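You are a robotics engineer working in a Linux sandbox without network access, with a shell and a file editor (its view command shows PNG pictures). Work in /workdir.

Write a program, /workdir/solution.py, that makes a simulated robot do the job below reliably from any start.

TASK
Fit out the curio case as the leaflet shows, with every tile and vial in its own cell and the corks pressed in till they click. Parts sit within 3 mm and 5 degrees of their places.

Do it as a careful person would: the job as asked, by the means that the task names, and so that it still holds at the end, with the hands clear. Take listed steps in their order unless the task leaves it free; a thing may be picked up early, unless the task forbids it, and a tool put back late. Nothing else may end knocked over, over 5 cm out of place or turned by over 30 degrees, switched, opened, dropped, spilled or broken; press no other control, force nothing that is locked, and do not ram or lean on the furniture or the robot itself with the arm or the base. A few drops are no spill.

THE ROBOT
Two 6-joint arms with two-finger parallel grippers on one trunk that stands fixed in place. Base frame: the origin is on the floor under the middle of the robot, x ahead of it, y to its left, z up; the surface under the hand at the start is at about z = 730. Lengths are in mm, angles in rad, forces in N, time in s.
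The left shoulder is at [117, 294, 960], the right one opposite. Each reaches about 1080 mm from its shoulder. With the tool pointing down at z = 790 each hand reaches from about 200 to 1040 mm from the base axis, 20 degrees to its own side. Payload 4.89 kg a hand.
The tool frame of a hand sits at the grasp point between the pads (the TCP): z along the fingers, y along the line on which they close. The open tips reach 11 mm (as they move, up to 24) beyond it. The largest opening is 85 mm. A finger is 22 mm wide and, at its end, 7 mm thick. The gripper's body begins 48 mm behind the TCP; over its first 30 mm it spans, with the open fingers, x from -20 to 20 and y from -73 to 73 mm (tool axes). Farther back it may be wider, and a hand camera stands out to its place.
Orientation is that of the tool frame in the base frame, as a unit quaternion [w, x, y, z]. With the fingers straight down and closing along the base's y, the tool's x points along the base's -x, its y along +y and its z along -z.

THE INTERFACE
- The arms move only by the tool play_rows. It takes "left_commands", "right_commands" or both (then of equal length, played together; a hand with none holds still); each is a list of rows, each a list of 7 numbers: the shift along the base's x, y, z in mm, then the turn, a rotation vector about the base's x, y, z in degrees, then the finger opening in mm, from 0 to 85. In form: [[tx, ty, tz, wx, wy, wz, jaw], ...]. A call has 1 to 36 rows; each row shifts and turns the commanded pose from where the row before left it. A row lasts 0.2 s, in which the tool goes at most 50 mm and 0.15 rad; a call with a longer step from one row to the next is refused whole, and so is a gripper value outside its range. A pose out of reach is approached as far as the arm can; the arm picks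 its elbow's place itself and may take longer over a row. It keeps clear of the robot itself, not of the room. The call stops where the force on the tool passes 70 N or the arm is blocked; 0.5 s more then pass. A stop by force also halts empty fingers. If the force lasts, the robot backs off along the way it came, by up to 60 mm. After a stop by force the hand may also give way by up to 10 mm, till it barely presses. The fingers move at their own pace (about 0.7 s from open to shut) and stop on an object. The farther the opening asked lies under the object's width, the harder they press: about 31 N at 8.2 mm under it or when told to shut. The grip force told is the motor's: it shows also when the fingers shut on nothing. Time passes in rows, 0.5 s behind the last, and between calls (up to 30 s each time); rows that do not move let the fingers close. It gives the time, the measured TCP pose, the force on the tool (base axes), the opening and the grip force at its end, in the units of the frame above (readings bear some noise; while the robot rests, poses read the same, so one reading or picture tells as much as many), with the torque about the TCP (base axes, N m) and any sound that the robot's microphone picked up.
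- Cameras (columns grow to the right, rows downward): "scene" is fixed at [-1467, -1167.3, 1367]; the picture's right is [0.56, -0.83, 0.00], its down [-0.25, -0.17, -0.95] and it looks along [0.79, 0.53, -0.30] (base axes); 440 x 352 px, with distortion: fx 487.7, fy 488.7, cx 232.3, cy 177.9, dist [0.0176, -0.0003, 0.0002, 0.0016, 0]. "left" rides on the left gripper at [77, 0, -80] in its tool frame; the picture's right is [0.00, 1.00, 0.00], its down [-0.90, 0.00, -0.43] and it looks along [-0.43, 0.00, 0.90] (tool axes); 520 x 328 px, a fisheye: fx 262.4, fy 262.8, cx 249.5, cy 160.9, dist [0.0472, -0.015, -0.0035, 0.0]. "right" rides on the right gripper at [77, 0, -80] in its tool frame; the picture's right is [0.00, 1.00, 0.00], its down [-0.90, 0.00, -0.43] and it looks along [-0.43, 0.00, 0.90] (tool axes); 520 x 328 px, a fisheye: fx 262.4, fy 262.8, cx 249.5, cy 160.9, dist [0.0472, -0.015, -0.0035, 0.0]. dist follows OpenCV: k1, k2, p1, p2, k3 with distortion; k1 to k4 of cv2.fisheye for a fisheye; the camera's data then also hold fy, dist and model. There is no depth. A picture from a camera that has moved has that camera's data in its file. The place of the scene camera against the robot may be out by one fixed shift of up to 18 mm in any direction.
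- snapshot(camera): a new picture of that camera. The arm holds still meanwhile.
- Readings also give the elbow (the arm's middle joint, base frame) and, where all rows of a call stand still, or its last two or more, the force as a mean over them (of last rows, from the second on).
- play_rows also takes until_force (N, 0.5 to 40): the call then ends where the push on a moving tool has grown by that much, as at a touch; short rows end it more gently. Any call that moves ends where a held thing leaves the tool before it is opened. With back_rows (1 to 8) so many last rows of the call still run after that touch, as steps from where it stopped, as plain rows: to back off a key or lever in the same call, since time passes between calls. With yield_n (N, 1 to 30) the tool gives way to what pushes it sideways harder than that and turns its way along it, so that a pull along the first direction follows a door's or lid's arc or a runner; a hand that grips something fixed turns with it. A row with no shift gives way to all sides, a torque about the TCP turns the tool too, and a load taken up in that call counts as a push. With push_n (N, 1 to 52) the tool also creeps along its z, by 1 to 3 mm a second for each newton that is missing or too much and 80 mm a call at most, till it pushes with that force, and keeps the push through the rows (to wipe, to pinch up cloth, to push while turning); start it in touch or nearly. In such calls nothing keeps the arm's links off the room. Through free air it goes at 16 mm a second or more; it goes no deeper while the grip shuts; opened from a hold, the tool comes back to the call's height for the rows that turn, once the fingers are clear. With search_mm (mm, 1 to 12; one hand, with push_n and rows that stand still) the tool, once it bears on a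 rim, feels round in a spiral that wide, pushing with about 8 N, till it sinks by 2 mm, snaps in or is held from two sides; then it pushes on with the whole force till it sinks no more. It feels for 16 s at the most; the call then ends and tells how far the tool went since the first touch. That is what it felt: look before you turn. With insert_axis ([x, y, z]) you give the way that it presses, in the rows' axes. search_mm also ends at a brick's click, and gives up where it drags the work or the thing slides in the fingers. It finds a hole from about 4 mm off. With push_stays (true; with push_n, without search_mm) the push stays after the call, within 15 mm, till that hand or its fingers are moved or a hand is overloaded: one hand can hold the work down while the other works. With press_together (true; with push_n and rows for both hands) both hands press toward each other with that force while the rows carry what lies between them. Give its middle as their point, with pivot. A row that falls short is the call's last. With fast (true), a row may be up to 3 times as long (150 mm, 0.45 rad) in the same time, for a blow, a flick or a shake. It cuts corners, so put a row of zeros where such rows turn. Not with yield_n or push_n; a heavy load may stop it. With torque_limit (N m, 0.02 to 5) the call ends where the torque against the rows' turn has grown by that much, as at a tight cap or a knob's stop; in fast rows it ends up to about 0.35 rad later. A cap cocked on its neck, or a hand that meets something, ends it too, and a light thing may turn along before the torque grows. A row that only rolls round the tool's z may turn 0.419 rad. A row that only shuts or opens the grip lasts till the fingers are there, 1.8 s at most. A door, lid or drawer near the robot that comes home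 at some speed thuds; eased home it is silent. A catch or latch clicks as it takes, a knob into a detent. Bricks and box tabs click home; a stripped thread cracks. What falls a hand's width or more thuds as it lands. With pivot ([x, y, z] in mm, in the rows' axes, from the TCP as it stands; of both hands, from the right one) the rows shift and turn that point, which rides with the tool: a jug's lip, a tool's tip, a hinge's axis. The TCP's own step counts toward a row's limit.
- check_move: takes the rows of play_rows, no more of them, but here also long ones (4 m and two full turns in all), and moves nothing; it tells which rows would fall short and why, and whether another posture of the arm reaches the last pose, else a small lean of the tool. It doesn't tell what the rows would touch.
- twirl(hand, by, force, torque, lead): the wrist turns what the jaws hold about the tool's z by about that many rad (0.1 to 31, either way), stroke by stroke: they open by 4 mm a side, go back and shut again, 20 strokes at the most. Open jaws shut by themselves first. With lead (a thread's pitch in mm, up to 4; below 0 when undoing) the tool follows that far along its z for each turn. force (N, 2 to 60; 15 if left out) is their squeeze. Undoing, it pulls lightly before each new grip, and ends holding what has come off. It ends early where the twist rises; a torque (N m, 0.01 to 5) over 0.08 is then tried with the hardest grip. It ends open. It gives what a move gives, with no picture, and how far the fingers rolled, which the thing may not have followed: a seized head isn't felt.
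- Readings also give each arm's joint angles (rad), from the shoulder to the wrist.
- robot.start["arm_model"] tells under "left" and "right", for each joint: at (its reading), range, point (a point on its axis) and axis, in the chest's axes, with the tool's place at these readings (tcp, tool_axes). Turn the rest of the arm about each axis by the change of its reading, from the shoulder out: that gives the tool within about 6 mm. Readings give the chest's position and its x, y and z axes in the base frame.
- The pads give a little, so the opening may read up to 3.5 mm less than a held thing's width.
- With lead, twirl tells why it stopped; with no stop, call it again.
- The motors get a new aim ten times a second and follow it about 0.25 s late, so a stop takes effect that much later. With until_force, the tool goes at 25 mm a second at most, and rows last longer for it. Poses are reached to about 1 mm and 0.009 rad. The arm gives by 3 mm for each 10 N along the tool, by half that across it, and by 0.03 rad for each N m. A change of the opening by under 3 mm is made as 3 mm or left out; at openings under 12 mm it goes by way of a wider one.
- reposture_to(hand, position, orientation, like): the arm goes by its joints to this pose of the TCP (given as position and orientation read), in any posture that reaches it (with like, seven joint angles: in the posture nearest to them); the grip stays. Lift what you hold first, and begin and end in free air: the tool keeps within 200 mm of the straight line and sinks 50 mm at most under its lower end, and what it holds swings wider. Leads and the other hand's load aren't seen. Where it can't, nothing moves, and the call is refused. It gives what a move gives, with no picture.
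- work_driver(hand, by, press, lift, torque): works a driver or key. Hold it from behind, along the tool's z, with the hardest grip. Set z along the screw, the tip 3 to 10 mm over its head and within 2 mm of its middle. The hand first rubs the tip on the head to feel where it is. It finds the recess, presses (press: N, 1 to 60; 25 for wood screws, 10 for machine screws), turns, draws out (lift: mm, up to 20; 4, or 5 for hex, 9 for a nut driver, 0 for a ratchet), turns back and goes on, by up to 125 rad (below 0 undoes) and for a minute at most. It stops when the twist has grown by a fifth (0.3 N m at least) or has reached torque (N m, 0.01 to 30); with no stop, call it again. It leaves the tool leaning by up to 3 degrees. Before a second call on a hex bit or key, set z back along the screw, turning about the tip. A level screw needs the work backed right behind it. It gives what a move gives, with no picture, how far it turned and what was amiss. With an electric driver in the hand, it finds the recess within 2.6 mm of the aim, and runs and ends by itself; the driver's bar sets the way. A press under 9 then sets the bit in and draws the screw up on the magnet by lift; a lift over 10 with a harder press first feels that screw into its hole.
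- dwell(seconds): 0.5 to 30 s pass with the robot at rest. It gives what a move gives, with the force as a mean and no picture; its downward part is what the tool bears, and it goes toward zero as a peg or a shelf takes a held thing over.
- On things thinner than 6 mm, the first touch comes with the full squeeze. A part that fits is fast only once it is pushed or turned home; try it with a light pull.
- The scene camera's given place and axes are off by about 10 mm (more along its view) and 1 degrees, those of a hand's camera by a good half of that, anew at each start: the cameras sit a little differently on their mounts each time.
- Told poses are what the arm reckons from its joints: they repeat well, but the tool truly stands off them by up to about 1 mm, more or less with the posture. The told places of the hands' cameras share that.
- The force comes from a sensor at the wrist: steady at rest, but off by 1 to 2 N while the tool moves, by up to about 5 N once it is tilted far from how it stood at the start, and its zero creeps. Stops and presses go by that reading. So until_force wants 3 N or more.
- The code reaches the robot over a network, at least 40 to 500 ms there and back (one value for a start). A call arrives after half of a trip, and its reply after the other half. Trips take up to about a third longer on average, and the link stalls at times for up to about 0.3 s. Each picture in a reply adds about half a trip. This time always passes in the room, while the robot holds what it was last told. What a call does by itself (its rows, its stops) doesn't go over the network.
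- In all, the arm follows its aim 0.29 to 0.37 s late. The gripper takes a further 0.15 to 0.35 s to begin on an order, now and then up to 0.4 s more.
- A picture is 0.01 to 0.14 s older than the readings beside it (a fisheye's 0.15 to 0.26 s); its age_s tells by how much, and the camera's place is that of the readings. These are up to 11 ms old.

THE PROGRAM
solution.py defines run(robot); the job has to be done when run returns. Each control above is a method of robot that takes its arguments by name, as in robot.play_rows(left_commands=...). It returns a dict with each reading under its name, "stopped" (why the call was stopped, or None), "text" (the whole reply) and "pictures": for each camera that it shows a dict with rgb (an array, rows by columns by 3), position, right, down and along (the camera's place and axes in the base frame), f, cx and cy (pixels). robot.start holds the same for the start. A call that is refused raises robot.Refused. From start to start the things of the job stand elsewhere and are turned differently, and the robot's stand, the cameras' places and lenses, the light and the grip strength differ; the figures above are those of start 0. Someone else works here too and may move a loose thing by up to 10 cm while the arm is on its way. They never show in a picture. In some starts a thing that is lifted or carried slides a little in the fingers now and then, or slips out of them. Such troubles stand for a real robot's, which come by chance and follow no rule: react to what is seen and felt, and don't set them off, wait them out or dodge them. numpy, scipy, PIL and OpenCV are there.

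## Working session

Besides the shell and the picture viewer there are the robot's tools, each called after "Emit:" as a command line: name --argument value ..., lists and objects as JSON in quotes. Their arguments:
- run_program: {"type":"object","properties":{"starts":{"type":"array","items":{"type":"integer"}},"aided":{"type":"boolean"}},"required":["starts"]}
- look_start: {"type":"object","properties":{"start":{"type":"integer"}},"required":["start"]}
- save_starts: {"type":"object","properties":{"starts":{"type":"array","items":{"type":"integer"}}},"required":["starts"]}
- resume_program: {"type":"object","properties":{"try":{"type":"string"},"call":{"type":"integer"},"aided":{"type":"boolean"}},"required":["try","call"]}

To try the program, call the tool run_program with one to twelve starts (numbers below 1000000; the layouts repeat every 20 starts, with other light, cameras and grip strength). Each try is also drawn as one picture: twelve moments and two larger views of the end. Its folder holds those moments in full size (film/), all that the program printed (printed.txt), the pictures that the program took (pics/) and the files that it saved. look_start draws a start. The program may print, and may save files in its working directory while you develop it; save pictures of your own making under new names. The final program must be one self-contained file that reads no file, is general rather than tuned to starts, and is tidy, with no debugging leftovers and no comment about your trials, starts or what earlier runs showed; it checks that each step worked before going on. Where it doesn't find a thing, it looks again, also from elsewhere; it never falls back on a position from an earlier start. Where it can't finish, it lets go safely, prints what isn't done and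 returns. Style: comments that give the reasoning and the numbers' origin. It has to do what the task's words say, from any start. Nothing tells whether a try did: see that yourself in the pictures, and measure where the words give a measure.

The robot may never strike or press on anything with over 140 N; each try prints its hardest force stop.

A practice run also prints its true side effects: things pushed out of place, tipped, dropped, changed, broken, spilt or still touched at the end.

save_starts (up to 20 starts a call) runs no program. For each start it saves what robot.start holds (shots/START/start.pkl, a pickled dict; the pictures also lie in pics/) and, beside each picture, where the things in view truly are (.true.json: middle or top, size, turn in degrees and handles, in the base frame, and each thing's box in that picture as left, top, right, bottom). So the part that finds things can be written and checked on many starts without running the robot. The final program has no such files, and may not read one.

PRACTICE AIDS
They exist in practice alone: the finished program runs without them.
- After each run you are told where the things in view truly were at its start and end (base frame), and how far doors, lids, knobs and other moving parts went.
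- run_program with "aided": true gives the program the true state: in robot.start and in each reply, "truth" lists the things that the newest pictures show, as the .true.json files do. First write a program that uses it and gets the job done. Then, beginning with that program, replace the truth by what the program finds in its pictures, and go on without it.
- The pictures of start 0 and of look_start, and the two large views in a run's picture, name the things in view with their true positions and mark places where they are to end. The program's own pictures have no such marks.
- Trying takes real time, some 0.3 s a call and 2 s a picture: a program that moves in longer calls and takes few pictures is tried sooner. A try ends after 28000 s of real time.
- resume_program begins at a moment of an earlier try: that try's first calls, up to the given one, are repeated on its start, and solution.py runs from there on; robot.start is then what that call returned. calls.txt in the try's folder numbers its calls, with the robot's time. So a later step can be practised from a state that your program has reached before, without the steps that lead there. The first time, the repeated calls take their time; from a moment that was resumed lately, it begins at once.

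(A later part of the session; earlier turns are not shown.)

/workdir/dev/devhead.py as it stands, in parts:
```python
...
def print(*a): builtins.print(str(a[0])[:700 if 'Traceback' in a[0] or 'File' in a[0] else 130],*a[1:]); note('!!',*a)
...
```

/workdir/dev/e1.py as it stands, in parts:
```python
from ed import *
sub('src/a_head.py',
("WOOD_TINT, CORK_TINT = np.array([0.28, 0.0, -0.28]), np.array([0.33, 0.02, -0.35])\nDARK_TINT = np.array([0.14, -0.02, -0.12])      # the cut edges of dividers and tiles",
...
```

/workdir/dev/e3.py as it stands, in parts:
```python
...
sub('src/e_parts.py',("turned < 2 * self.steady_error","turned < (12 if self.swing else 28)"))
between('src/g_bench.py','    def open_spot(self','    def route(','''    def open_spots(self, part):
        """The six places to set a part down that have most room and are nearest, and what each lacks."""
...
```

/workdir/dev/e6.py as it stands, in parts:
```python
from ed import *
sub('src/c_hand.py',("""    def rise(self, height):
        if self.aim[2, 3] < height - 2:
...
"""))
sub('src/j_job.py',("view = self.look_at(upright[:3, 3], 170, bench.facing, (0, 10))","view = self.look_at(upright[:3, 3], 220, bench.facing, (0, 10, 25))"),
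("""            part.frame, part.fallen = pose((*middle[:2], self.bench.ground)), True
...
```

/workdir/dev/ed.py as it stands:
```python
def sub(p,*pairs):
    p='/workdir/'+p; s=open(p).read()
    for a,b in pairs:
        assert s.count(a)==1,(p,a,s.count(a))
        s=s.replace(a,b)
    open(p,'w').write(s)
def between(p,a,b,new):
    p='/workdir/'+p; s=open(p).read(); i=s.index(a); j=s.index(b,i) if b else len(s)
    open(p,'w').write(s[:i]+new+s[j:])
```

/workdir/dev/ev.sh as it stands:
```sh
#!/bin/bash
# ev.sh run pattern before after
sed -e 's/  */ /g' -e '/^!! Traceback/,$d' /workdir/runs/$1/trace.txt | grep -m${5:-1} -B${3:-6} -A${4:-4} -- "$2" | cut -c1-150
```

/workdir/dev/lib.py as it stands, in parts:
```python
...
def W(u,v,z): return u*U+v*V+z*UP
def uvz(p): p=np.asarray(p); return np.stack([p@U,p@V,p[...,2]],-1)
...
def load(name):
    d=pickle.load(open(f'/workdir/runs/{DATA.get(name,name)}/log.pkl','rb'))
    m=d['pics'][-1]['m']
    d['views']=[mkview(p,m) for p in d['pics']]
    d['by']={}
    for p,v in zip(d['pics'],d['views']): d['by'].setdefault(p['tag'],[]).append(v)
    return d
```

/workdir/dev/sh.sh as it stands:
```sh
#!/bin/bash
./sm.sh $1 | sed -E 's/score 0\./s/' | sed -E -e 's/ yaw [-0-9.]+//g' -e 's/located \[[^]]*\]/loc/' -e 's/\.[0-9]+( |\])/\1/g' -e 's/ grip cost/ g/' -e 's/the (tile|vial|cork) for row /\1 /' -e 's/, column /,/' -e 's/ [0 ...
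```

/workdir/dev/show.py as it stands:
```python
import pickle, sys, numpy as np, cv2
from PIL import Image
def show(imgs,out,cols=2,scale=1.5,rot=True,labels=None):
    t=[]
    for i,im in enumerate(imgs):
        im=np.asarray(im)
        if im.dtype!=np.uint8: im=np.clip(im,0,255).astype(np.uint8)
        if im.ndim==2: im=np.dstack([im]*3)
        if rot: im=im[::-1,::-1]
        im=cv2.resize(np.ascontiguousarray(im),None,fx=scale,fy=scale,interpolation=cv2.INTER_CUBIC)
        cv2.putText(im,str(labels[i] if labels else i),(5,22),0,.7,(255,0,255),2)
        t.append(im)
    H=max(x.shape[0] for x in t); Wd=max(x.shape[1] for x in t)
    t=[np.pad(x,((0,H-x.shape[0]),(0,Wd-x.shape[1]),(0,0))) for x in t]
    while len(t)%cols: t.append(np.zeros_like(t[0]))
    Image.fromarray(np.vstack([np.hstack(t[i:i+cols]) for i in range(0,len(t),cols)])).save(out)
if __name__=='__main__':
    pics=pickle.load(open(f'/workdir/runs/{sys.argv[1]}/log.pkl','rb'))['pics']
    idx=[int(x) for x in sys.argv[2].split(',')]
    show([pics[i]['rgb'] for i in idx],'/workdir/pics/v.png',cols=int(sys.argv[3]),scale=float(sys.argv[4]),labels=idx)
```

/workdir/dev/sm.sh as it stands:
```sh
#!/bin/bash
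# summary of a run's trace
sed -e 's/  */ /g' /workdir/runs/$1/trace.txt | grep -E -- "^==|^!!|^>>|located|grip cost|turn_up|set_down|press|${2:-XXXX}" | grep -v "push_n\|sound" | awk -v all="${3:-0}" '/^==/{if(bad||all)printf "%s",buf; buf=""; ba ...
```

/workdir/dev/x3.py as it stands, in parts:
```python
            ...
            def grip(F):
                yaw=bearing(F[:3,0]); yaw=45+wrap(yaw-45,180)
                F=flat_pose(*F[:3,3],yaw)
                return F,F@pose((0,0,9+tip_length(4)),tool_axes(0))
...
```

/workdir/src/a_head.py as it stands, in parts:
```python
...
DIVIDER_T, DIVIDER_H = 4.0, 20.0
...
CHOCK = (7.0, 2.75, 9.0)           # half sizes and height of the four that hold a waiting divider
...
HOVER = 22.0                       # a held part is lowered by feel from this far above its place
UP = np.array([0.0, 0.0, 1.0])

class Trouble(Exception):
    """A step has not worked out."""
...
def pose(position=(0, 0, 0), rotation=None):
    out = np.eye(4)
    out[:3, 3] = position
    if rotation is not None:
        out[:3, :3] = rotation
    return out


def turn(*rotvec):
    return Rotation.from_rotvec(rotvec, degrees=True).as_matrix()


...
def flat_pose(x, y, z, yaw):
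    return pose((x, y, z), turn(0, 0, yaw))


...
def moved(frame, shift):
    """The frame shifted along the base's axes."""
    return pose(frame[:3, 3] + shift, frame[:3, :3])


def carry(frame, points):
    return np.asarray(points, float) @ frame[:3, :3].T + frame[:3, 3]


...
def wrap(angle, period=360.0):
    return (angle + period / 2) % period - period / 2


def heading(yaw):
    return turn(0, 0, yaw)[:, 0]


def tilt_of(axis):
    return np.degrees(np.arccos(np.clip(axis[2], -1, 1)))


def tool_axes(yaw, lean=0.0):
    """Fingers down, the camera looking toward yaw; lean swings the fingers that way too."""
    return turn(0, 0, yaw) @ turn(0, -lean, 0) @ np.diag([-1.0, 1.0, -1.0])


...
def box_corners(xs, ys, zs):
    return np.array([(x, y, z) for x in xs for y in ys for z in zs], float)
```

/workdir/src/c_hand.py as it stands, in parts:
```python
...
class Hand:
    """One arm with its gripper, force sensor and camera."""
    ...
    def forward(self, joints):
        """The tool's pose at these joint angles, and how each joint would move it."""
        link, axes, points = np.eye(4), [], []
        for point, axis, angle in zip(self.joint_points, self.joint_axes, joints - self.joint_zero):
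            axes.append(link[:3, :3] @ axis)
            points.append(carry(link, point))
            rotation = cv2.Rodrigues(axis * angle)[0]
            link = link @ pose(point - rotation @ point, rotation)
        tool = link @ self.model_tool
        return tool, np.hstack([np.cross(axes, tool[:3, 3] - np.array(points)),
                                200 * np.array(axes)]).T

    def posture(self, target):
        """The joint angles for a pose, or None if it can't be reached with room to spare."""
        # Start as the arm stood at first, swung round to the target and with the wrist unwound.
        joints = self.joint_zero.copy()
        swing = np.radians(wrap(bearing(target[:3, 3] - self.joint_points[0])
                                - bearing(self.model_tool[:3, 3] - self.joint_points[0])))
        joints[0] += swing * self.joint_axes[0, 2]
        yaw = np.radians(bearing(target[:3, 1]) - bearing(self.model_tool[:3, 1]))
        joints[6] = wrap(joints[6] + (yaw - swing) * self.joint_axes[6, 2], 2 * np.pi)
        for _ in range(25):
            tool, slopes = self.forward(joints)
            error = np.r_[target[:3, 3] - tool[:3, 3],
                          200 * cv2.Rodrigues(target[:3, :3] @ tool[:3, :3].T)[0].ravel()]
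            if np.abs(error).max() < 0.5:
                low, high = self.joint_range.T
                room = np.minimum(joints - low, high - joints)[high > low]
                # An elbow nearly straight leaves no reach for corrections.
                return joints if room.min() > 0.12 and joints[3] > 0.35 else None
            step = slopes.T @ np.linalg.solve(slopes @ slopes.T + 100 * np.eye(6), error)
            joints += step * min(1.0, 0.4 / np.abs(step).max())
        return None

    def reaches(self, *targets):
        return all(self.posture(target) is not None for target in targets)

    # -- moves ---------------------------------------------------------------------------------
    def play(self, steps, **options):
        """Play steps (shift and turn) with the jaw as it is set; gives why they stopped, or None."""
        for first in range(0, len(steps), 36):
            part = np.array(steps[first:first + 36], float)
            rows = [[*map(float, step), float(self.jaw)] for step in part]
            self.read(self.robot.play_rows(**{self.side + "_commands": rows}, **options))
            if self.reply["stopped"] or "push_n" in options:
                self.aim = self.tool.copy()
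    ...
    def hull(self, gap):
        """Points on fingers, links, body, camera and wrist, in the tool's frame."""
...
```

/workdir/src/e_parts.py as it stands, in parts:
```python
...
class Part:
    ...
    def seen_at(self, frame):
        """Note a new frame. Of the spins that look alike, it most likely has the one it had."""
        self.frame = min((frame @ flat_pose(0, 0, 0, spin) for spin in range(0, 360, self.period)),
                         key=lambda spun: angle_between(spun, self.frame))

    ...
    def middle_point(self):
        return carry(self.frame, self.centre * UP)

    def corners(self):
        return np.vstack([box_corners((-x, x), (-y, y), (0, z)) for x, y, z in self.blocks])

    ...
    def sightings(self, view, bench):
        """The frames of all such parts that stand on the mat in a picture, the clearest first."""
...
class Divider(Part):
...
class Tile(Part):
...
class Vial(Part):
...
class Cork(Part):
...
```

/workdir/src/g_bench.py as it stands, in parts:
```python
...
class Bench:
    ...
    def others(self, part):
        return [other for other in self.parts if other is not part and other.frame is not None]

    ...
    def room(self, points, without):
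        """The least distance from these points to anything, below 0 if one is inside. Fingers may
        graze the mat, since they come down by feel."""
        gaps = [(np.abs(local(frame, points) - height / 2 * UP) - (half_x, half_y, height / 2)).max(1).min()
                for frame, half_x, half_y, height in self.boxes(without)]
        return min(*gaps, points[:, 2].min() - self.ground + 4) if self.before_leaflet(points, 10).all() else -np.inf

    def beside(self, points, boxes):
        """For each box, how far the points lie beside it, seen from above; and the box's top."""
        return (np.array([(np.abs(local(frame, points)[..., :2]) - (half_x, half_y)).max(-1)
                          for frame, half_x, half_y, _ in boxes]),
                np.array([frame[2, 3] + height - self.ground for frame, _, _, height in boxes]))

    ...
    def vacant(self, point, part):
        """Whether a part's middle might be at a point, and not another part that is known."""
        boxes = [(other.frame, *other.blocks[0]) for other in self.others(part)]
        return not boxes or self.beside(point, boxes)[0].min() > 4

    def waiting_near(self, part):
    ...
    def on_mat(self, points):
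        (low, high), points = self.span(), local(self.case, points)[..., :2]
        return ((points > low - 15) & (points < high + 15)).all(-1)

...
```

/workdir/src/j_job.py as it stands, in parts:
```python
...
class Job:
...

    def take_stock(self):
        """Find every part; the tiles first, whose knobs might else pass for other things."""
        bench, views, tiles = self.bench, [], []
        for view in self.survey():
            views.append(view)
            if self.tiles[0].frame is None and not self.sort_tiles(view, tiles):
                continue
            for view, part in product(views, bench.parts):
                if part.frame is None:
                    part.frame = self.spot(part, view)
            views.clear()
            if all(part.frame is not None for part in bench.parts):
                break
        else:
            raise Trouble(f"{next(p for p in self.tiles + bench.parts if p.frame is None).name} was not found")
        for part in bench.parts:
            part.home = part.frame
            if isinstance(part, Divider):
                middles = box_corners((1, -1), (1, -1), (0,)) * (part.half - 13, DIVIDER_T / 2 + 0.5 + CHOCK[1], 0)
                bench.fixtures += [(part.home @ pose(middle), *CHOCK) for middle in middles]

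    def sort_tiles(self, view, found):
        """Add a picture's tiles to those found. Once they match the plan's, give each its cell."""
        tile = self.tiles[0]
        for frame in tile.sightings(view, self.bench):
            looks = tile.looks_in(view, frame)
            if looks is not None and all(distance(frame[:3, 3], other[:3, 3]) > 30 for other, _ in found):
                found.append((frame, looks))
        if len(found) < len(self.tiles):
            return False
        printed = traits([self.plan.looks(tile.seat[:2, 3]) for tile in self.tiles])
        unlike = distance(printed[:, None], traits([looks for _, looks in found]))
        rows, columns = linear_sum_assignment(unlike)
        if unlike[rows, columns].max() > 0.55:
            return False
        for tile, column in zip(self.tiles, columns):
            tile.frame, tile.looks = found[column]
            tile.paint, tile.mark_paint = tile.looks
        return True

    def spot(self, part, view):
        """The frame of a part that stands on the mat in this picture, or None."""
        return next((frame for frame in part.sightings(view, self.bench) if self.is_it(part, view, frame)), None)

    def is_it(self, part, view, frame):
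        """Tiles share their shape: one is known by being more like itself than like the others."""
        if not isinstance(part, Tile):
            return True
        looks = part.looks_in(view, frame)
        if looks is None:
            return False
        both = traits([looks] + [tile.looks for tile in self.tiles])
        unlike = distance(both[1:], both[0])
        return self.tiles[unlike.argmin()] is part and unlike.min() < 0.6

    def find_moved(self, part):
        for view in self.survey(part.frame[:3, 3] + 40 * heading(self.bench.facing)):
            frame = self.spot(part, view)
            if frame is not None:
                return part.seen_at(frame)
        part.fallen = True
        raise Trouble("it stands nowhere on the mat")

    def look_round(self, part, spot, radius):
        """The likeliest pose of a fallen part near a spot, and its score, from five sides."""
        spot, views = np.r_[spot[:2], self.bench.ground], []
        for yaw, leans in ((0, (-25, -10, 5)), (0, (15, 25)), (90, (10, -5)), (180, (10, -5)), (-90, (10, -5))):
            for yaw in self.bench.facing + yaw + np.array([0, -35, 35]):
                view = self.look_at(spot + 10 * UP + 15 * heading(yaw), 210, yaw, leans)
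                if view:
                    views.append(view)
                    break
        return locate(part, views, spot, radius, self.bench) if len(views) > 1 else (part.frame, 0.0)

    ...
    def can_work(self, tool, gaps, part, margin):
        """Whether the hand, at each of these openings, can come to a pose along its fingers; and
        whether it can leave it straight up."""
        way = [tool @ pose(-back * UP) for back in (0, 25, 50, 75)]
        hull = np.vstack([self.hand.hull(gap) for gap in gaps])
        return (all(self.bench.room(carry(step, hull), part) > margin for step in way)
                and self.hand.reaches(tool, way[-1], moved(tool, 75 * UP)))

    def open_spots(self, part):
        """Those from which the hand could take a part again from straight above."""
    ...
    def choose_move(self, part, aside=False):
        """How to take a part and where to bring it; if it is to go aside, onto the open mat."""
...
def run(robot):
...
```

```bash
cd /workdir/dev; for s in 6 7 9; do echo "## $s"; ./sh.sh 030_start$s | grep -v "divider" | cut -c1-330; done; ./ev.sh 030_start9 "forearm" 12 8
```

```text
## 6
== tile 1,4| g 0 w33+12 lean 0>0 cam 48>45 put [209 853 743] tilt 0|>> injected drop [287 855 875. ] 28
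== tile 1,4| loc tilt 104 mid [316 852 782] s46| loc tilt 102 mid [319 854 783] s47| g 80 w33+4 lean 40>60 cam 0>-15 set [ 41 899 756] tilt 30
== tile 1,4| loc tilt 3 mid [ 45 908 750] s66| g 0 w33+12 lean 0>0 cam -17>-45 put [209 853 743] tilt 0|!! tile 1,4: it did not go into its cell
== tile 1,4| loc tilt 6 mid [ 44 903 750] s68| g 0 w33+12 lean 0>0 cam -45>-45 put [209 853 743] tilt 0
== tile 2,2| g 0 w33+12 lean 30>30 cam -130>-135 set [464 677 739] tilt 0|>> injected drop [456 677 805 ] 0
== tile 2,2| loc tilt 0 mid [465 677 749] s65| g 0 w33+12 lean 0>0 cam 47>45 put [310 804 743] tilt 0
== tile 3,1| g 0 w33+12 lean 20>20 cam -140>-135 put [360 754 743] tilt 0|>> injected drop [355 754 848. ] 0
== tile 3,1| loc tilt 1 mid [387 755 774] s62| g 0 w33+12 lean 1>0 cam 44>15 set [464 755 739] tilt 0
== tile 3,1| loc tilt 0 mid [464 755. 749] s70| g 0 w33+12 lean 0>0 cam 15>45 put [360 754 743] tilt 0|!! tile 3,1: it slipped out of the fingers
== tile 3,1| loc tilt 1 mid [465 754 749] s70| g 0 w33+12 lean 0>0 cam 15>45 put [360 754 743] tilt 0
== vial 1,1| g 0 w26+12 lean 0>0 cam 15>15 put [359 854 743] tilt 0|>> injected drop [305 700 879 ] -35
== vial 1,1| loc tilt 94 mid [319 682 752] s79| g 50 w26+4 lean 39>0 cam -49>-45 set [464 720 751] tilt 90
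== vial 1,1| loc tilt 92 mid [465 701 750] s84| g 50 w26+12 lean 33>60 cam -40>-135 set [464 719 739] tilt 0|!! vial 1,1: it slipped out of the fingers
== vial 1,1| loc tilt 2 mid [466 740 759] s70| g 0 w26+12 lean 0>0 cam 15>15 put [359 854 743] tilt 0
== cork 2,4| g 0 w20+12 lean 0>0 cam 15>15 put [210 803 787] tilt 0|!! cork 2,4: it did not look to be where it had been seen
== cork 1,2| g 0 w20+12 lean 0>0 cam 15>15 put [309 854 787] tilt 0|!! cork 1,2: it did not look to be where it had been seen
== cork 1,2| g 0 w20+12 lean 0>0 cam 15>15 put [309 854 787] tilt 0|!! cork 1,2: it did not look to be where it had been seen
== cork 1,2| g 0 w20+12 lean 0>0 cam 15>15 put [309 854 787] tilt 0|!! cork 1,2: the fingers did not shut on it
== cork 1,2| loc tilt 84 mid [147 674 747] s84| g 0 w20+12 lean 25>60 cam 18>-135 set [110 682 739] tilt 0|!! cork 1,2: it slipped out of the fingers
== cork 1,2| loc tilt 3 mid [137 675 751] s80| g 0 w20+12 lean 0>0 cam -15>-15 put [309 854 787] tilt 0
== cork 1,1| g 0 w20+12 lean 0>0 cam 15>15 put [359 854 787] tilt 0|!! cork 1,1: it slipped out of the fingers
== cork 1,1| g 0 w20+12 lean 0>0 cam 15>15 put [359 854 787] tilt 0|!! cork 1,1: it did not go into its hole
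== cork 1,1| loc tilt 88 mid [443 780 747] s84| g 0 w20+12 lean 4>0 cam -161>-45 set [464 849 751] tilt 90
== cork 1,1| loc tilt 82 mid [464 848 747] s86| g 0 w20+12 lean 37>45 cam -53>-135 set [464 857 739] tilt 0|!! cork 1,1: it slipped out of the fingers
== cork 1,1| loc tilt 7 mid [476 860 751] s79| g 0 w20+12 lean 0>0 cam 15>15 put [359 854 787] tilt 0|!! The case is fitted out.|
## 7
== tile 3,4| g 0 w33+12 lean 20>20 cam -128>-135 put [210 754 744] tilt 0|>> injected drop [551 713 850 ] 0
== tile 3,4| loc tilt 2 mid [602 759 750] s75| loc tilt 0 mid [601 759 750] s81| g 0 w33+12 lean 20>20 cam -129>-135 put [210 754 744] tilt 0
== tile 3,3| g 0 w33+12 lean 0>0 cam 43>45 put [260 754 744] tilt 0|>> injected drop [396 685 852 ] 0
== tile 3,3| loc tilt 6 mid [441 723 752] s62| loc tilt 6 mid [442 724 753] s66| g 0 w33+12 lean 0>0 cam 43>45 put [260 754 744] tilt 0
== vial 2,4| g 0 w26+12 lean 0>0 cam 15>15 put [210 804 744] tilt 0|>> injected drop [210 804 877 ] -35
== vial 2,4| loc tilt 80 mid [203 799 771] s59| g 0 w26+4 lean 37>45 cam -8>-135 set [464 750 740] tilt 0
== vial 2,4| loc tilt 5 mid [469 751 761] s62| g 0 w26+12 lean 0>0 cam 15>15 put [210 804 744] tilt 0
== vial 1,2| g 0 w26+12 lean 0>0 cam -15>-15 put [310 854 744] tilt 0|>> injected drop [127. 813 856 ] 0
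== vial 1,2| loc tilt 1 mid [111 748 761] s62| loc tilt 3 mid [111 748 760] s64| g 0 w26+12 lean 0>0 cam -15>-15 put [310 854 744] tilt 0
== vial 1,1| g 0 w26+12 lean 0>0 cam 15>15 put [360 854 744] tilt 0|>> injected drop [293 905 880 ] 28
== vial 1,1| loc tilt 94 mid [255 939 753] s79| loc tilt 96 mid [255 938 753] s76| g 30 w26+12 lean 9>0 cam -27>45 set [445 840 756] tilt 90
== vial 1,1| loc tilt 99 mid [464 840 754] s83| g 50 w26+12 lean 17>0 cam -135>-45 set [470 799 756] tilt 90
== vial 1,1| loc tilt 92 mid [466 778 752] s83| g 50 w26+12 lean 33>60 cam -52>-135 set [512 762 740] tilt 0
== vial 1,1| loc tilt 1 mid [511 763 761] s59| g 0 w26+12 lean 0>0 cam 15>15 put [360 854 744] tilt 0
== cork 2,4| g 0 w20+12 lean 0>0 cam 15>15 put [210 804 788] tilt 0|>> injected drop [152 769 877 ] -35
== cork 2,4| loc tilt 82 mid [243 810 766 ] s34| loc tilt 97 mid [230 816 770] s33| loc tilt 169 mid [275 819 766] s38| loc tilt 73 mid [182 730 771] s25| loc tilt 8 mid [340 678. 752] s81| loc tilt 6 mid [340 677 752] s80| g 0 w20+12 lean 0>0 cam 15>15 put [210 804 788] tilt 0
== cork 1,1| g 50 w20+12 lean 0>0 cam -15>-15 set [ 2 905 740] tilt 0|!! cork 1,1: it stands nowhere on the mat
== cork 1,1| loc tilt 113 mid [-40 801 749] s16| loc tilt 76 mid [173 856 766] s27| loc tilt 25 mid [-135 665 753] s12| loc tilt 93 mid [172 757 766] s26| loc tilt 75 mid [227 813 769 ] s33| loc tilt 156 mid [219 888 770] s24| loc tilt 151 mid [211 721 770] s23| loc tilt 167 mid [275 819 767] s38| loc tilt 136 mid [ 286 1008 746
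## 9
== tile 1,4| g 0 w33+12 lean 0>0 cam 47>45 put [210 854 743] tilt 0|>> injected drop [392 856 854 ] 28
== tile 1,4| loc tilt 7 mid [455 869 751] s75| loc tilt 4 mid [455 869 750] s79| g 0 w33+12 lean 0>0 cam -39>-45 put [210 854 743] tilt 0
== tile 1,3| g 0 w33+12 lean 20>20 cam -127>-135 put [260 854 743] tilt 0|>> injected drop [501 787 873 ] 28
== tile 1,3| loc tilt 24 mid [541 752 760] s57| g 0 w33+12 lean 24>0 cam 117>15 set [459 874 739] tilt 0
== tile 1,3| loc tilt 8 mid [460 874 752] s65| g 0 w33+12 lean 0>0 cam -74>45 put [260 854 743] tilt 0
== tile 2,2| g 0 w33+12 lean 30>30 cam -131>-135 set [465 706 739] tilt 0|>> injected drop [456 707 834 ] 0
== tile 2,2| loc tilt 1 mid [464. 708 749] s72| g 0 w33+12 lean 0>0 cam 44>45 put [310 804 743] tilt 0
== vial 1,2| g 0 w26+12 lean 0>0 cam -15>-15 put [310 854 743] tilt 0|>> injected drop [311 855 857 ] 0
== vial 1,2| loc tilt 5 mid [276 900 760] s54| loc tilt 2 mid [276 899 760 ] s64| g 0 w26+12 lean 0>0 cam -45>-45 put [310 854 743] tilt 0
== cork 1,2| g 0 w20+12 lean 0>0 cam 15>15 put [310 854 787] tilt 0|>> injected drop [415 763 874 ] 28
== cork 1,2| loc tilt 168 mid [402 757 754 ] s73| g 0 w20+4 lean 14>60 cam 125>-75 set [514 733 754 ] tilt 100|!! cork 1,2: the fingers met something
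== cork 1,2| loc tilt 9 mid [403 758 752] s70| g 0 w20+4 lean 0>0 cam 45>45 put [310 854 787] tilt 0
== cork 1,1| g 0 w20+12 lean 0>0 cam 15>15 put [360 854 787] tilt 0|>> injected drop [417 781 852 ] 0
== cork 1,1| loc tilt 170 mid [445 699 749] s77| loc tilt 173 mid [445 699 749] s82| g 0 w20+12 lean 19>60 cam 57>-75 set [520 709 754 ] tilt 100
== cork 1,1| loc tilt 62 mid [522 706 748] s83| g 0 w20+12 lean 3>60 cam -75>-135 set [519 712 739] tilt 0
== cork 1,1| loc tilt 79 mid [494 723 748] s83| g 0 w20+12 lean 20>60 cam 67>-135 set [555 682 739] tilt 0|!! cork 1,1: the arm stopped in row 5 (right hand): the arm was blocked (forearm on something outside); the commanded po
== cork 1,1| loc tilt 9 mid [499 723 751] s78| g 0 w20+12 lean 0>0 cam 15>15 put [360 854 787] tilt 0|!! The case is fitted out.|
 2221.0 r set_down uvz[517.18 715.87 761.8 ] gap 16.7 F[ 1.3 -1. -0.7] until=4 HIT 
 2223.6 r release uvz[517.18 715.87 761.8 ] gap 24.3 F[ 1. -1.2 -1.1] 
== the cork for row 1, column 1
 look 164 look_round
 look 165 look_round
 look 166 look_round
 look 167 look_round
 look 168 look_round
 located [518.43 714.43 743.93] yaw 0.23 tilt 62.27 mid [522.88 706.27 748.81] score 0.83
 grip cost 0 w20+12 lean 3>60 cam -75>-135 set [519.25 712.94 739.97] yaw -14.95 tilt 0.00 0.5s
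 2289.5 r grasp uvz[523.54 702.86 771.8 ] gap 32.1 F[0.3 0.6 0.3] until=5 
 2292.3 r grasp uvz[523.54 702.86 770.7 ] gap 16.7 F[0. 0.3 0.2] 
 2304.2 r set_down uvz[494.27 716.58 795.5 ] gap 16.7 F[ 1.5 0.4 -1.1] until=4 stopped in row 6 (right hand): the arm was blocked (forearm on somethin
 2306.9 r release uvz[494.27 716.72 795.5 ] gap 24.3 F[ 1.5 0.2 -1.2] 
== the cork for row 1, column 1
 look 169 look_round
 look 170 look_round
 look 171 look_round
 look 172 look_round
 look 173 look_round
 located [504.26 719.45 746.62] yaw -40.60 tilt 79.53 mid [494.57 723.02 748.53] score 0.83
```

```bash
cd /workdir/dev; cat lib.py | head -40; python3 - <<'E'
import pickle,numpy as np,glob
np.set_printoptions(suppress=True,precision=1,linewidth=200)
U=np.array([1,1,0])/2**.5; V=np.array([1,-1,0])/2**.5
for f in sorted(glob.glob('/workdir/runs/0[23][0-9]_start*/log.pkl'))[-30:]:
    try: L=pickle.load(open(f,'rb'))
    except Exception as e: print(f,'ERR',str(e)[:50]); continue
    p=[p for p in L['pics'] if 'frames' in p]
    if p: print(f.split('/')[3],[tuple(int(x) for x in (F[:3,3]@U,F[:3,3]@V)) for F in p[0]['frames'][-6:]])
E
```

```text
import glob, pickle, sys, time
exec(''.join(open(f).read() for f in sorted(glob.glob('/workdir/src/[a-z]_*.py'))))
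from show import show
np.set_printoptions(suppress=True,precision=2,linewidth=200)
U=np.array([1,1,0])/2**.5; V=np.array([1,-1,0])/2**.5
def W(u,v,z): return u*U+v*V+z*UP
def uvz(p): p=np.asarray(p); return np.stack([p@U,p@V,p[...,2]],-1)
def mkview(p,m=np.eye(4)): return View(p,pose(p['tcp'],p['R']),p['gap'],m)
def desc(F): return f"{uvz(F[:3,3])} yaw {bearing(F[:3,0]):.2f} tilt {np.degrees(np.arccos(np.clip(F[2,2],-1,1))):.2f}"
def overlay(view,outlines,scale=2):
    im=cv2.resize(np.clip(view.rgb,0,255).astype(np.uint8),None,fx=scale,fy=scale,interpolation=cv2.INTER_CUBIC)
    for o in outlines:
        for p in view.project(o[:,0]):
            x,y=np.round((p+.5)*scale-.5).astype(int)
            if 0<=x<im.shape[1] and 0<=y<im.shape[0]: cv2.circle(im,(x,y),1,(255,0,255),-1) if scale>2 else im.__setitem__((y,x),(255,0,255))
    return im
DATA={1:'009_start1',2:'009_start2',3:'010_start3',8:'010_start8',9:'010_start9',4:'011_start4',6:'011_start6',7:'011_start7'}
def load(name):
    d=pickle.load(open(f'/workdir/runs/{DATA.get(name,name)}/log.pkl','rb'))
    m=d['pics'][-1]['m']
    d['views']=[mkview(p,m) for p in d['pics']]
    d['by']={}
    for p,v in zip(d['pics'],d['views']): d['by'].setdefault(p['tag'],[]).append(v)
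    return d
024_start9 [(110, 688), (-10, 689), (49, 688), (285, 675), (230, 676), (341, 675)]
025_start1 [(111, 689), (-9, 689), (51, 689), (285, 678), (230, 679), (340, 679)]
025_start3 [(111, 689), (-9, 689), (50, 689), (230, 678), (286, 678), (341, 677)]
025_start9 [(111, 688), (-9, 689), (50, 689), (286, 676), (231, 676), (342, 677)]
026_start10 [(110, 688), (-10, 689), (49, 689), (284, 677), (229, 678), (339, 678)]
026_start11 [(109, 689), (-10, 690), (49, 690), (284, 676), (229, 677), (341, 676)]
026_start12 [(110, 689), (-9, 689), (50, 689), (229, 678), (284, 678), (340, 677)]
026_start13 [(111, 689), (-9, 689), (50, 689), (230, 678), (285, 678), (340, 678)]
026_start14 [(109, 688), (-11, 690), (48, 689), (228, 677), (282, 676), (337, 676)]
026_start15 [(111, 690), (-9, 690), (50, 691), (230, 679), (285, 679), (341, 679)]
027_start16 [(111, 687), (-9, 688), (50, 687), (230, 675), (285, 675), (342, 675)]
027_start17 [(110, 689), (-9, 689), (50, 689), (285, 678), (230, 678), (341, 677)]
027_start18 [(109, 688), (-10, 689), (49, 688), (228, 676), (283, 676), (338, 676)]
027_start19 [(109, 689), (-10, 690), (49, 689), (283, 678), (228, 678), (-36, 797)]
027_start20 [(110, 688), (-10, 689), (50, 689), (229, 677), (284, 677), (339, 677)]
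027_start21 [(109, 688), (-11, 690), (49, 689), (228, 676), (284, 675), (340, 674)]
028_start11 [(111, 689), (-9, 690), (50, 690), (230, 678), (285, 678), (340, 677)]
028_start16 [(111, 687), (-9, 688), (50, 687), (230, 675), (286, 674), (342, 673)]
028_start17 [(111, 689), (-8, 689), (51, 689), (231, 678), (286, 678), (341, 679)]
028_start19 [(110, 689), (-10, 690), (49, 689), (284, 678), (229, 678), (340, 677)]
029_start0 [(110, 690), (-9, 690), (50, 690), (284, 679), (229, 678), (339, 679)]
029_start1 [(111, 689), (-9, 689), (51, 689), (230, 678), (285, 678), (340, 677)]
029_start2 [(112, 689), (-8, 688), (51, 689), (286, 678), (231, 678), (342, 679)]
029_start3 [(111, 689), (-8, 690), (51, 689), (231, 678), (286, 678), (341, 678)]
029_start4 [(110, 689), (-10, 690), (49, 689), (229, 677), (284, 677), (340, 677)]
029_start5 [(110, 690), (-10, 690), (49, 690), (284, 678), (229, 679), (340, 678)]
030_start6 [(111, 688), (-9, 688), (50, 688), (230, 677), (286, 677), (340, 676)]
030_start7 [(110, 689), (-9, 689), (50, 689), (229, 678), (284, 678), (-35, 832)]
030_start8 [(110, 689), (-10, 689), (49, 689), (284, 678), (229, 678), (339, 678)]
030_start9 [(111, 688), (-9, 689), (50, 689), (230, 677), (286, 677), (342, 677)]
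```

```bash
cd /workdir/dev; ls ../shots | head -30; cat > t20.py <<'E'
from lib import *
st=pickle.load(open('/workdir/shots/9/start.pkl','rb'))
class R: start=st
h=Hand(R,'right')
print(st['arm_model']['right'])
def links(j):
    link,pts=np.eye(4),[]
    for point,axis,angle in zip(h.joint_points,h.joint_axes,j-h.joint_zero):
        pts.append(carry(link,point)); r=cv2.Rodrigues(axis*angle)[0]; link=link@pose(point-r@point,r)
    return np.array(pts+[(link@h.model_tool)[:3,3]])
for yaw,lean,p in ((-135,-60,W(494,716,795)),(-135,-60,W(90,682,770)),(-135,-45,W(494,716,775)),(-135,-30,W(615,790,785)),(-45,60,W(400,800,775)),(45,-60,W(400,800,775)),(-45,0,W(400,800,775))):
    T=pose(p,tool_axes(yaw,lean)); j=h.posture(T)
    print(yaw,lean,j); 
    if j is not None: print(uvz(links(j))[3:])
E
python3 t20.py
```

```text
0
1
10
1009
11
12
13
133
14
15
16
17
18
19
2
20
21
3
4
47
5
5014
6
7
77777
8
9
999999
{'at': [-0.76079, -0.13631, 0.0, 2.06926, 1.93173, 1.57132, -0.76288], 'range': [[-2.96706, 2.96706], [-1.65806, 1.95477], [0.0, 0.0], [0.03491, 2.86234], [-1.15192, 4.76475], [-2.96706, 2.96706], [-3.05433, 3.05433]], 'point': [[60.0, -420.0, 0.0], [155.1, -320.0, 0.0], [155.1, -320.0, 0.0], [23.0, -375.1, 421.1], [288.5, -627.9, 282.2], [376.1, -535.9, 282.2], [448.4, -604.8, 182.1]], 'axis': [[0.0, 0.0, 1.0], [0.6895, 0.7243, 0.0], [0.0, 0.0, 0.0], [0.6895, 0.7243, 0.0], [-0.6895, -0.7243, 0.0], [-0.7243, 0.6895, 0.0011], [-0.0012, 0.0004, -1.0]], 'slides': [False, False, False, False, False, False, False], 'tcp': [448.2, -604.7, 40.1], 'tool_axes': [[-1.0, -0.0022, 0.0012], [-0.0022, 1.0, 0.0004], [-0.0012, 0.0004, -1.0]]}
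-135 -60 [-0.03  1.05  0.    1.52  3.45  0.89  2.65]
[[   3.87  603.35 1170.56]
 [ 147.78  756.17  839.47]
 [ 240.25  669.08  839.48]
 [ 371.    715.95  865.97]
 [ 493.99  715.99  795.  ]]
-135 -60 [-0.78  0.72  0.    2.52  3.24  0.52  1.58]
[[-246.73  618.2  1280.92]
 [-246.86  582.26  890.53]
 [-119.83  581.96  890.53]
 [ -32.99  681.95  840.98]
 [  90.    682.    770.  ]]
-135 -45 [0.01 0.98 0.   1.5  3.1  1.05 2.54]
[[   3.08  581.11 1196.65]
 [ 175.88  749.97  887.92]
 [ 264.66  659.1   887.92]
 [ 393.54  715.93  875.41]
 [ 493.97  715.97  775.03]]
-135 -30 [0.09 1.26 0.   0.67 2.34 1.24 2.52]
[[  60.41  593.24 1090.87]
 [ 342.33  828.8   954.02]
 [ 423.78  731.32  954.03]
 [ 543.94  789.93  907.96]
 [ 614.97  789.98  785.  ]]
-45 60 [0.23 1.12 0.   1.39 3.25 2.4  0.67]
[[  73.88  536.36 1144.76]
 [ 270.15  659.11  828.38]
 [ 337.5   551.4   828.39]
 [ 399.95  677.04  846.02]
 [ 400.    800.    775.  ]]
45 -60 None
-45 0 [0.   0.95 0.   1.13 2.08 1.57 0.79]
[[  -3.9   578.14 1206.94]
 [ 239.48  819.74 1016.98]
 [ 328.98  729.59 1016.98]
 [ 399.95  800.03  917.  ]
 [ 400.    800.    775.  ]]
```

```bash
cd /workdir/dev; python3 - <<'E'
from ed import *
sub('src/c_hand.py',
("""        \"\"\"The tool's pose at these joint angles, and how each joint would move it.\"\"\"
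""","""        \"\"\"The tool's pose at these joint angles, how each joint would move it, and where each is.\"\"\"
"""),
("""        return tool, np.hstack([np.cross(axes, tool[:3, 3] - np.array(points)),
                                200 * np.array(axes)]).T
""","""        axes, points = np.array(axes), np.array(points)
        return tool, np.hstack([np.cross(axes, tool[:3, 3] - points), 200 * axes]).T, points
"""),
("            tool, slopes = self.forward(joints)","            tool, slopes, _ = self.forward(joints)"),
("""    # -- moves ----""","""    def spine(self, target):
        \"\"\"Points along forearm and wrist at a pose within reach. Under a leaning tool they hang low.\"\"\"
        joints = self.forward(self.posture(target))[2][3:]
        return np.linspace(joints[:-1], joints[1:], 8).reshape(-1, 3)

    # -- moves ----"""))
sub('src/j_job.py',
("""                and self.hand.reaches(tool, way[-1], moved(tool, 75 * UP)))
""","""                and self.hand.reaches(tool, way[-1], moved(tool, 75 * UP))
                and self.bench.room(self.hand.spine(tool), part) > ARM_R)
"""))
between('src/j_job.py',"    def take_stock(self):","    def sort_tiles(",'''    def take_stock(self):
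        """Find every part; tiles and dividers first, whose knobs and chocks might pass for corks."""
        survey, views, tiles = self.survey(), [], []

        def pictures():
            yield from views
            for view in survey:
                views.append(view)
                yield view

        if not any(self.sort_tiles(view, tiles) for view in pictures()):
            raise Trouble("the tiles that the leaflet shows were not all found")
        for part in self.bench.parts:
            if part.frame is None:
                part.frame = self.spot(part, pictures())
            if part.frame is None:
                raise Trouble(f"{part.name} was not found")
            part.home = part.frame
            if isinstance(part, Divider):
                middles = box_corners((1, -1), (1, -1), (0,)) * (part.half - 13, DIVIDER_T / 2 + 0.5 + CHOCK[1], 0)
                self.bench.fixtures += [(part.home @ pose(middle), *CHOCK) for middle in middles]

''')
between('src/j_job.py',"    def spot(self, part, view):","    def is_it(",'''    def spot(self, part, views):
        """The frame of a part that stands on the mat, from the first picture that shows it; or None."""
        return next((frame for view in views for frame in part.sightings(view, self.bench)
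                     if self.is_it(part, view, frame)), None)

''')
between('src/j_job.py',"    def find_moved(self, part):","    def look_round(",'''    def find_moved(self, part):
        frame = self.spot(part, self.survey(part.frame[:3, 3] + 40 * heading(self.bench.facing)))
        if frame is None:
            part.fallen = True
            raise Trouble("it stands nowhere on the mat")
        part.seen_at(frame)

''')
sub('src/g_bench.py',
("""        \"\"\"Whether a part's middle might be at a point, and not another part that is known.\"\"\"
        boxes = [(other.frame, *other.blocks[0]) for other in self.others(part)]
        return not boxes or self.beside(point, boxes)[0].min() > 4
""","""        \"\"\"Whether a part's middle might be at a point, and not something else that is known.\"\"\"
        boxes = self.fixtures + [(other.frame, *other.blocks[0]) for other in self.others(part)]
        return self.beside(point, boxes)[0].min() > 4
"""))
sub('src/a_head.py',("UP = np.array([0.0, 0.0, 1.0])","ARM_R = 70.0                       # room for forearm and wrist, which are about 120 thick\nUP = np.array([0.0, 0.0, 1.0])"))
E
grep -n "forward(" ../src/*.py; cat t12.py | head -50
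```

```text
../src/c_hand.py:40:    def forward(self, joints):
../src/c_hand.py:62:            tool, slopes, _ = self.forward(joints)
../src/c_hand.py:79:        joints = self.forward(self.posture(target))[2][3:]
../src/c_hand.py:152:                    self.forward(self.joints + share * (goal - self.joints))[0][:3, :3])
from fl import *
import itertools
def rebuild(e):
    d,p=e['d'],e['p']; b=d['bench']; bench=Bench(b['case'],b['facing']); bench.fixtures=b['fixtures']; bench.leaflet=b['leaflet']; bench.mat_tint=b['mat_tint']
    for (k,a),F in zip(b['parts'],p['frames']):
        q={'Divider':lambda:Divider('',None,a['half']),'Tile':lambda:Tile('',None),'Vial':lambda:Vial('',None,a['colour']),'Cork':lambda:Cork('',None)}[k]()
        q.seat,q.home,q.frame=a['seat'],a['home'],F
        if k=='Tile': q.paint,q.mark_paint=a['looks']
        q.done=F is not None and distance(F[:3,3],(b['case']@q.seat)[:3,3])<5
        bench.parts.append(q)
    old=[f for f in bench.fixtures if f[1:]==(7.0,8.0,9.0)]
    bench.fixtures=[f for f in bench.fixtures if f[1:]!=(7.0,8.0,9.0)]+[(f[0]@pose((0,s*5.25,0)),*CHOCK) for f in old for s in (1,-1)]
    return bench,bench.parts[p['idx']]
def wire(part,F):
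    o=[]
    for ring,lo,hi,_ in part.prisms:
        if isinstance(part,(Tile,Divider)): ring=rectangle(*part.blocks[0][:2],spacing=3,corner=0)
        o+=[carry(F,ring[:,0]+z*UP) for z in (lo,hi)]
    return np.vstack(o),carry(F,np.vstack([part.marks,[[0,0,part.blocks[-1][2]]]]))
def pic(v,part,F,size=190):
    c=carry(F,part.centre*UP); r=max(part.blocks[0][0]*1.25,part.blocks[-1][2]*.95)
    im=np.ascontiguousarray(np.clip(crop(v,c,r,size),0,255).astype(np.uint8))
    for pts,col,rad in zip(wire(part,F),((0,255,255),(255,0,255)),(0,2)):
        q=v.eye+(pts-v.eye)*((c[2]-v.eye[2])/(pts[:,2]-v.eye[2]))[:,None]; q=local(flat_pose(*c,-135),q)
        for x,y,_ in q: cv2.circle(im,(int((x+r)/(2*r)*size),int((r-y)/(2*r)*size)),max(rad,1) if rad else 1,col,-1)
    return im
def spot_of(e,bench):
    if e['p']['tag']!='look_round': return np.r_[e['p']['frame'][:2,3],bench.ground]
    v=e['views'][0]; a=v.told[:3,2]; h=-v.tool[:3,0]*(1,1,0)
    return v.told[:3,3]+210*a-10*UP-15*h/np.linalg.norm(h)
def one(a):
    run,i=a; e=[e for e in drops(run) if e['i']==i][0]; bench,part=rebuild(e); t=time.time()
    F,sc=locate(part,e['views'],spot_of(e,bench),110,bench); t=time.time()-t
    tr=[x for x in (e['p']['truth'] or []) if type(part).__name__.lower() in x['name']]
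    h=lambda x:x['size'][2]/2
    x=min(tr,key=lambda x:distance(np.array(x['centre']),carry(F,h(x)*UP)),default=None)
    s=f"{run[-1]}:{i} {type(part).__name__[0]} sc {sc:.2f} z {F[2,3]-bench.ground:.0f} tilt {tilt_of(F[:3,2]):.0f}"
    if x and distance(np.array(x['centre']),carry(F,h(x)*UP))<40: s+=f" true {x.get('tilt',0)} err {(carry(F,h(x)*UP)-x['centre']).round(0)}"
    return s+f' {t:.1f}s',np.hstack([pic(v,part,F) for v in e['views'][:2]]),f'{run[-1]}:{i} {sc:.2f}'
ALL={'D':'1:24 1:31 1:38 6:20 x7:21','T':'2:38 2:45 2:52 2:59 2:66 2:73 6:110 6:117 6:124 6:131 6:138 6:145 7:61 7:68 7:75 7:82 7:89',
 'V':'3:72 3:79 3:86 4:75 4:82 4:89 7:96 8:75 8:82 8:89 9:72 9:79 9:86','C':'3:93 3:100 3:107 4:96 4:103 8:96 8:103 8:110 9:93 9:100'}
if __name__=='__main__':
    from multiprocessing import Pool
    names=' '.join(ALL.get(a,a) for a in sys.argv[1:]).split()
    jobs=[(('021_start'+n[1]) if n[0]=='x' else n.split(':')[0] if '_' in n else '022_start'+n[0],int(n.split(':')[1])) for n in names]
    out=Pool(2).map(one,jobs,1)
    for s,_,_ in out: print(s)
    show([o[1] for o in out],'/workdir/pics/v.png',cols=4,scale=1,rot=False,labels=[o[2] for o in out])
```

```bash
cd /workdir/dev; cat > t21.py <<'E'
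# offline: can the planner get a fallen part upright, from random poses?
from lib import *
from multiprocessing import Pool
def job_at(run,idx):
    d=pickle.load(open(f'/workdir/runs/{run}/log.pkl','rb')); b=d['bench']
    class R: start=pickle.load(open(f'/workdir/shots/{run.split("start")[1]}/start.pkl','rb'))
    job=Job(R); job.helper,job.hand=job.hands
    bench=job.bench=Bench(b['case'],b['facing']); bench.fixtures=b['fixtures']; bench.leaflet=b['leaflet']; bench.mat_tint=b['mat_tint']
    for i,(k,a) in enumerate(b['parts']):
        q={'Divider':lambda:Divider(a['name'],None,a['half']),'Tile':lambda:Tile(a['name'],None),'Vial':lambda:Vial(a['name'],None,a['colour']),'Cork':lambda:Cork(a['name'],None)}[k]()
        q.seat,q.home=a['seat'],a['home']; q.done=i<idx; q.frame=b['case']@q.seat if q.done else q.home
        bench.parts.append(q)
    job.clear_z=b['case'][2,3]+105
    return job,bench.parts[idx]
def one(a):
    kind,seed=a; rng=np.random.default_rng(seed)
    idx={'D':rng.integers(0,5),'T':rng.integers(5,14),'V':rng.integers(14,17),'C':rng.integers(17,20),'U':rng.integers(17,20)}[kind]
    job,part=job_at('028_start17',idx); bench=job.bench
    asides=[]
    def attempt(step,other):
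        try: m=job.choose_move(other,aside=True)
        except Trouble: return False
        other.frame=m.goal; asides.append(1); return True
    job.attempt=attempt
    while 1:
        t=rng.uniform(); mid=part.home[:3,3]*t+(1-t)*(bench.case@part.seat)[:3,3]+np.r_[rng.normal(0,45,2),0]
        yaw=rng.uniform(0,360) if kind!='D' else rng.choice([45,135])+rng.normal(0,12)
        R=turn(0,0,yaw)@turn(180 if kind=='U' else rng.choice([90,-90]) if kind=='D' else 90 if kind!='T' else rng.choice([90,125]),0,0)
        F=pose((0,0,0),R); low=carry(F,part.corners())[:,2].min()
        if kind=='T': low=carry(F,np.vstack([box_corners((-22,22),(-22,22),(0,14)),part.tips]))[:,2].min()
        F[:3,3]=np.r_[mid[:2]-R[:2,2]*part.centre,bench.ground-low]
        x,y,z=part.blocks[0]
        pts=carry(F,box_corners(np.linspace(-x,x,15),np.linspace(-y,y,5),np.linspace(0,part.blocks[-1][2],8)))
        pts[:,2]=np.maximum(pts[:,2],bench.ground+1)
        if bench.room(pts,part)>0.5 and bench.on_mat(pts).all(): break
    part.frame,part.fallen=F,True; s=f'{kind}{idx}#{seed} at {uvz(part.middle_point()).round(0)[:2]} yaw {wrap(yaw):.0f}: '; t=time.process_time()
    for n in range(1,7):
        try: m=job.choose_move(part)
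        except Trouble as e:
            s+=str(e)[:14]+'; '
            if 'no way' in str(e): return 99,s
            continue
        a,b=part.frame@m.grip.tool,m.goal@m.grip.tool
        room=min(bench.room(carry(a,job.hand.hull(g)),part) for g in (m.grip.opening,m.grip.widths[0]))
        s+=f'{tilt_of(-a[:3,2]):.0f}>{tilt_of(-b[:3,2]):.0f} r{room:.0f} t{tilt_of(m.goal[:3,2]):.0f} {m.finish.__name__[:3]}; '
        if m.finish.__name__!='set_down' or tilt_of(m.goal[:3,2])<=part.steady: return n,s+f'{time.process_time()-t:.1f}s'
        part.frame=m.goal
    return 99,s
if __name__=='__main__':
    N=int(sys.argv[2])
    for k in sys.argv[1]:
        out=Pool(2).map(one,[(k,s) for s in range(N)],1)
        print(k,np.unique([n for n,_ in out],return_counts=True),'tight',sum(' r-' in s for _,s in out))
        for n,s in out:
            if n>3 or len(sys.argv)>3: print('  ',s[:200])
E
OMP_NUM_THREADS=1 timeout 560 python3 t21.py VCUTD 40
```

```text
V (array([1, 2]), array([29, 11])) tight 2
C (array([1, 2, 3]), array([16, 22,  2])) tight 6
U (array([2, 3]), array([34,  6])) tight 12
T (array([ 1,  2,  3, 99]), array([30,  8,  1,  1])) tight 0
   T6#32 at [609. 707.] yaw 9: there is no wa; 
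D (array([1, 2]), array([38,  2])) tight 1
```

```bash
cd /workdir/dev; cat > t22.py <<'E'
from t21 import *
def cell(a):
    u,v,yaw=a
    job,part=job_at('028_start17',13); job.attempt=lambda *a:False
    part.frame=flat_pose(*W(u,v,job.bench.ground),yaw)
    try: m=job.choose_move(part)
    except Trouble: return ' -- '
    return f'{tilt_of(-(part.frame@m.grip.tool)[:3,2]):3.0f}'+m.finish.__name__[0]
if __name__=='__main__':
    us=range(500,740,30); vs=range(640,980,40)
    for yaw in (45,75,90):
        out=Pool(2).map(cell,[(u,v,yaw) for v in vs for u in us])
        print(yaw,list(us))
        for v,r in zip(vs,np.reshape(out,(len(vs),-1))): print(v,' '.join(r))
E
OMP_NUM_THREADS=1 python3 t22.py; cd ../runs; for f in 0[12]*/trace.txt 03*/trace.txt; do grep -h -A14 -E "^!!.*(not look to be|not where|been moved)" $f | grep -m1 -E "^!!" | cut -c1-50 | tr '\n' ' ';  grep -h -B3 -A14 -E "^!!.*(not look to be|not where|been moved)" $f | grep " fit " | sed 's/  */ /g' | cut -c1-42 | sed -n '1p;$p' | tr '\n' ' ' | sed "s|$| ${f%%/*}\n|"; done | head -40
```

```text
45 [500, 530, 560, 590, 620, 650, 680, 710]
640   0p   0p   0p   0p  20p  20p  20p  30s
680   0p   0p   0p  20p  20p  20p  30s  45s
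720   0p   0p   0p  20p  20p  20p  30s  45s
760   0p   0p  20p  20p  20p  30s  45s  45s
800   0p  20p  20p  20p  30s  --   --   -- 
840  20p  20p  20p  30s  --   --   --   -- 
880  20p  20p  30s  30s  45s  --   --   -- 
920  20p  30s  --   --   --   --   --   -- 
960  30s  30s  45s  --   --   --   --   -- 
75 [500, 530, 560, 590, 620, 650, 680, 710]
640   0p   0p   0p   0p  20p  20p  30s  45s
680   0p   0p   0p  20p  20p  20p  30s  45s
720   0p   0p   0p  20p  20p  30s  45s  -- 
760   0p   0p  20p  20p  20p  30s  45s  -- 
800   0p  20p  20p  20p  30s  --   --   -- 
840  20p  20p  20p  30s  --   --   --   -- 
880  20p  20p  20p  30s  45s  --   --   -- 
920  45s  20p  --   --   --   --   --   -- 
960  30s  30s  45s  --   --   --   --   -- 
90 [500, 530, 560, 590, 620, 650, 680, 710]
640   0p   0p   0p   0p  20p  20p  30s  30s
680   0p   0p   0p  20p  20p  20p  30s  45s
720   0p   0p   0p  20p  45s  30s  30s  45s
760   0p   0p  20p  45s  30s  30s  45s  45s
800   0p  20p  45s  30s  30s  --   --   -- 
840  20p  45s  30s  30s  --   --   --   -- 
880  30s  30s  30s  30s  45s  --   --   -- 
920  30s  30s  --   --   --   --   --   -- 
960  30s  30s  30s  --   --   --   --   -- 
!! the tile for row 1, column 3: it was not where   fit [631.32 703.27 740.27] yaw -43.09 til  fit [629.53 674.8 740.27] yaw -40.33 tilt  021_start3
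!! a short divider: it was not where it had been s  fit [ 32.74 796.48 740.47] yaw -135.39 ti  fit [ 23.48 759.5 740.47] yaw -135.34 til  023_start4
!! the tile for row 2, column 1: it was not where   fit [538.52 710.37 740.37] yaw 49.13 tilt  fit [566.9 684.98 740.37] yaw -35.16 tilt  025_start1
!! the tile for row 2, column 3: it was not where   fit [472.5 713.91 740.57] yaw 60.55 tilt   fit [431.22 727.63 740.57] yaw -44.73 til  025_start3
!! the tile for row 1, column 3: it was not where   fit [625.79 711.33 741.27] yaw -29.79 til  fit [605.82 682.12 741.27] yaw -38.03 til  026_start11
!! the tile for row 3, column 2: it was not where   fit [625.78 875.3 740.65] yaw -44.29 tilt  fit [528.79 839.04 740.47] yaw 38.31 tilt  027_start16
!! the tile for row 1, column 3: it was not where   fit [634.01 711.09 740.37] yaw -37.28 til  fit [637.5 677.18 740.37] yaw -37.88 tilt  027_start18
!! the tile for row 2, column 3: it did not look t  fit [459.77 709.04 741.17] yaw 54.91 tilt  fit [404.31 685.51 741.17] yaw 43.38 tilt  028_start11
!! the tile for row 3, column 1: it did not look t  fit [552.39 789.66 740.57] yaw 50.78 tilt  fit [509.17 744.06 740.57] yaw 40.66 tilt  028_start19
!! the cork for row 2, column 4: it did not look t  fit [224.98 675.03 739.37] yaw -45.14 til  fit [140.53 674.39 739.37] yaw -45.14 til  030_start6
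```

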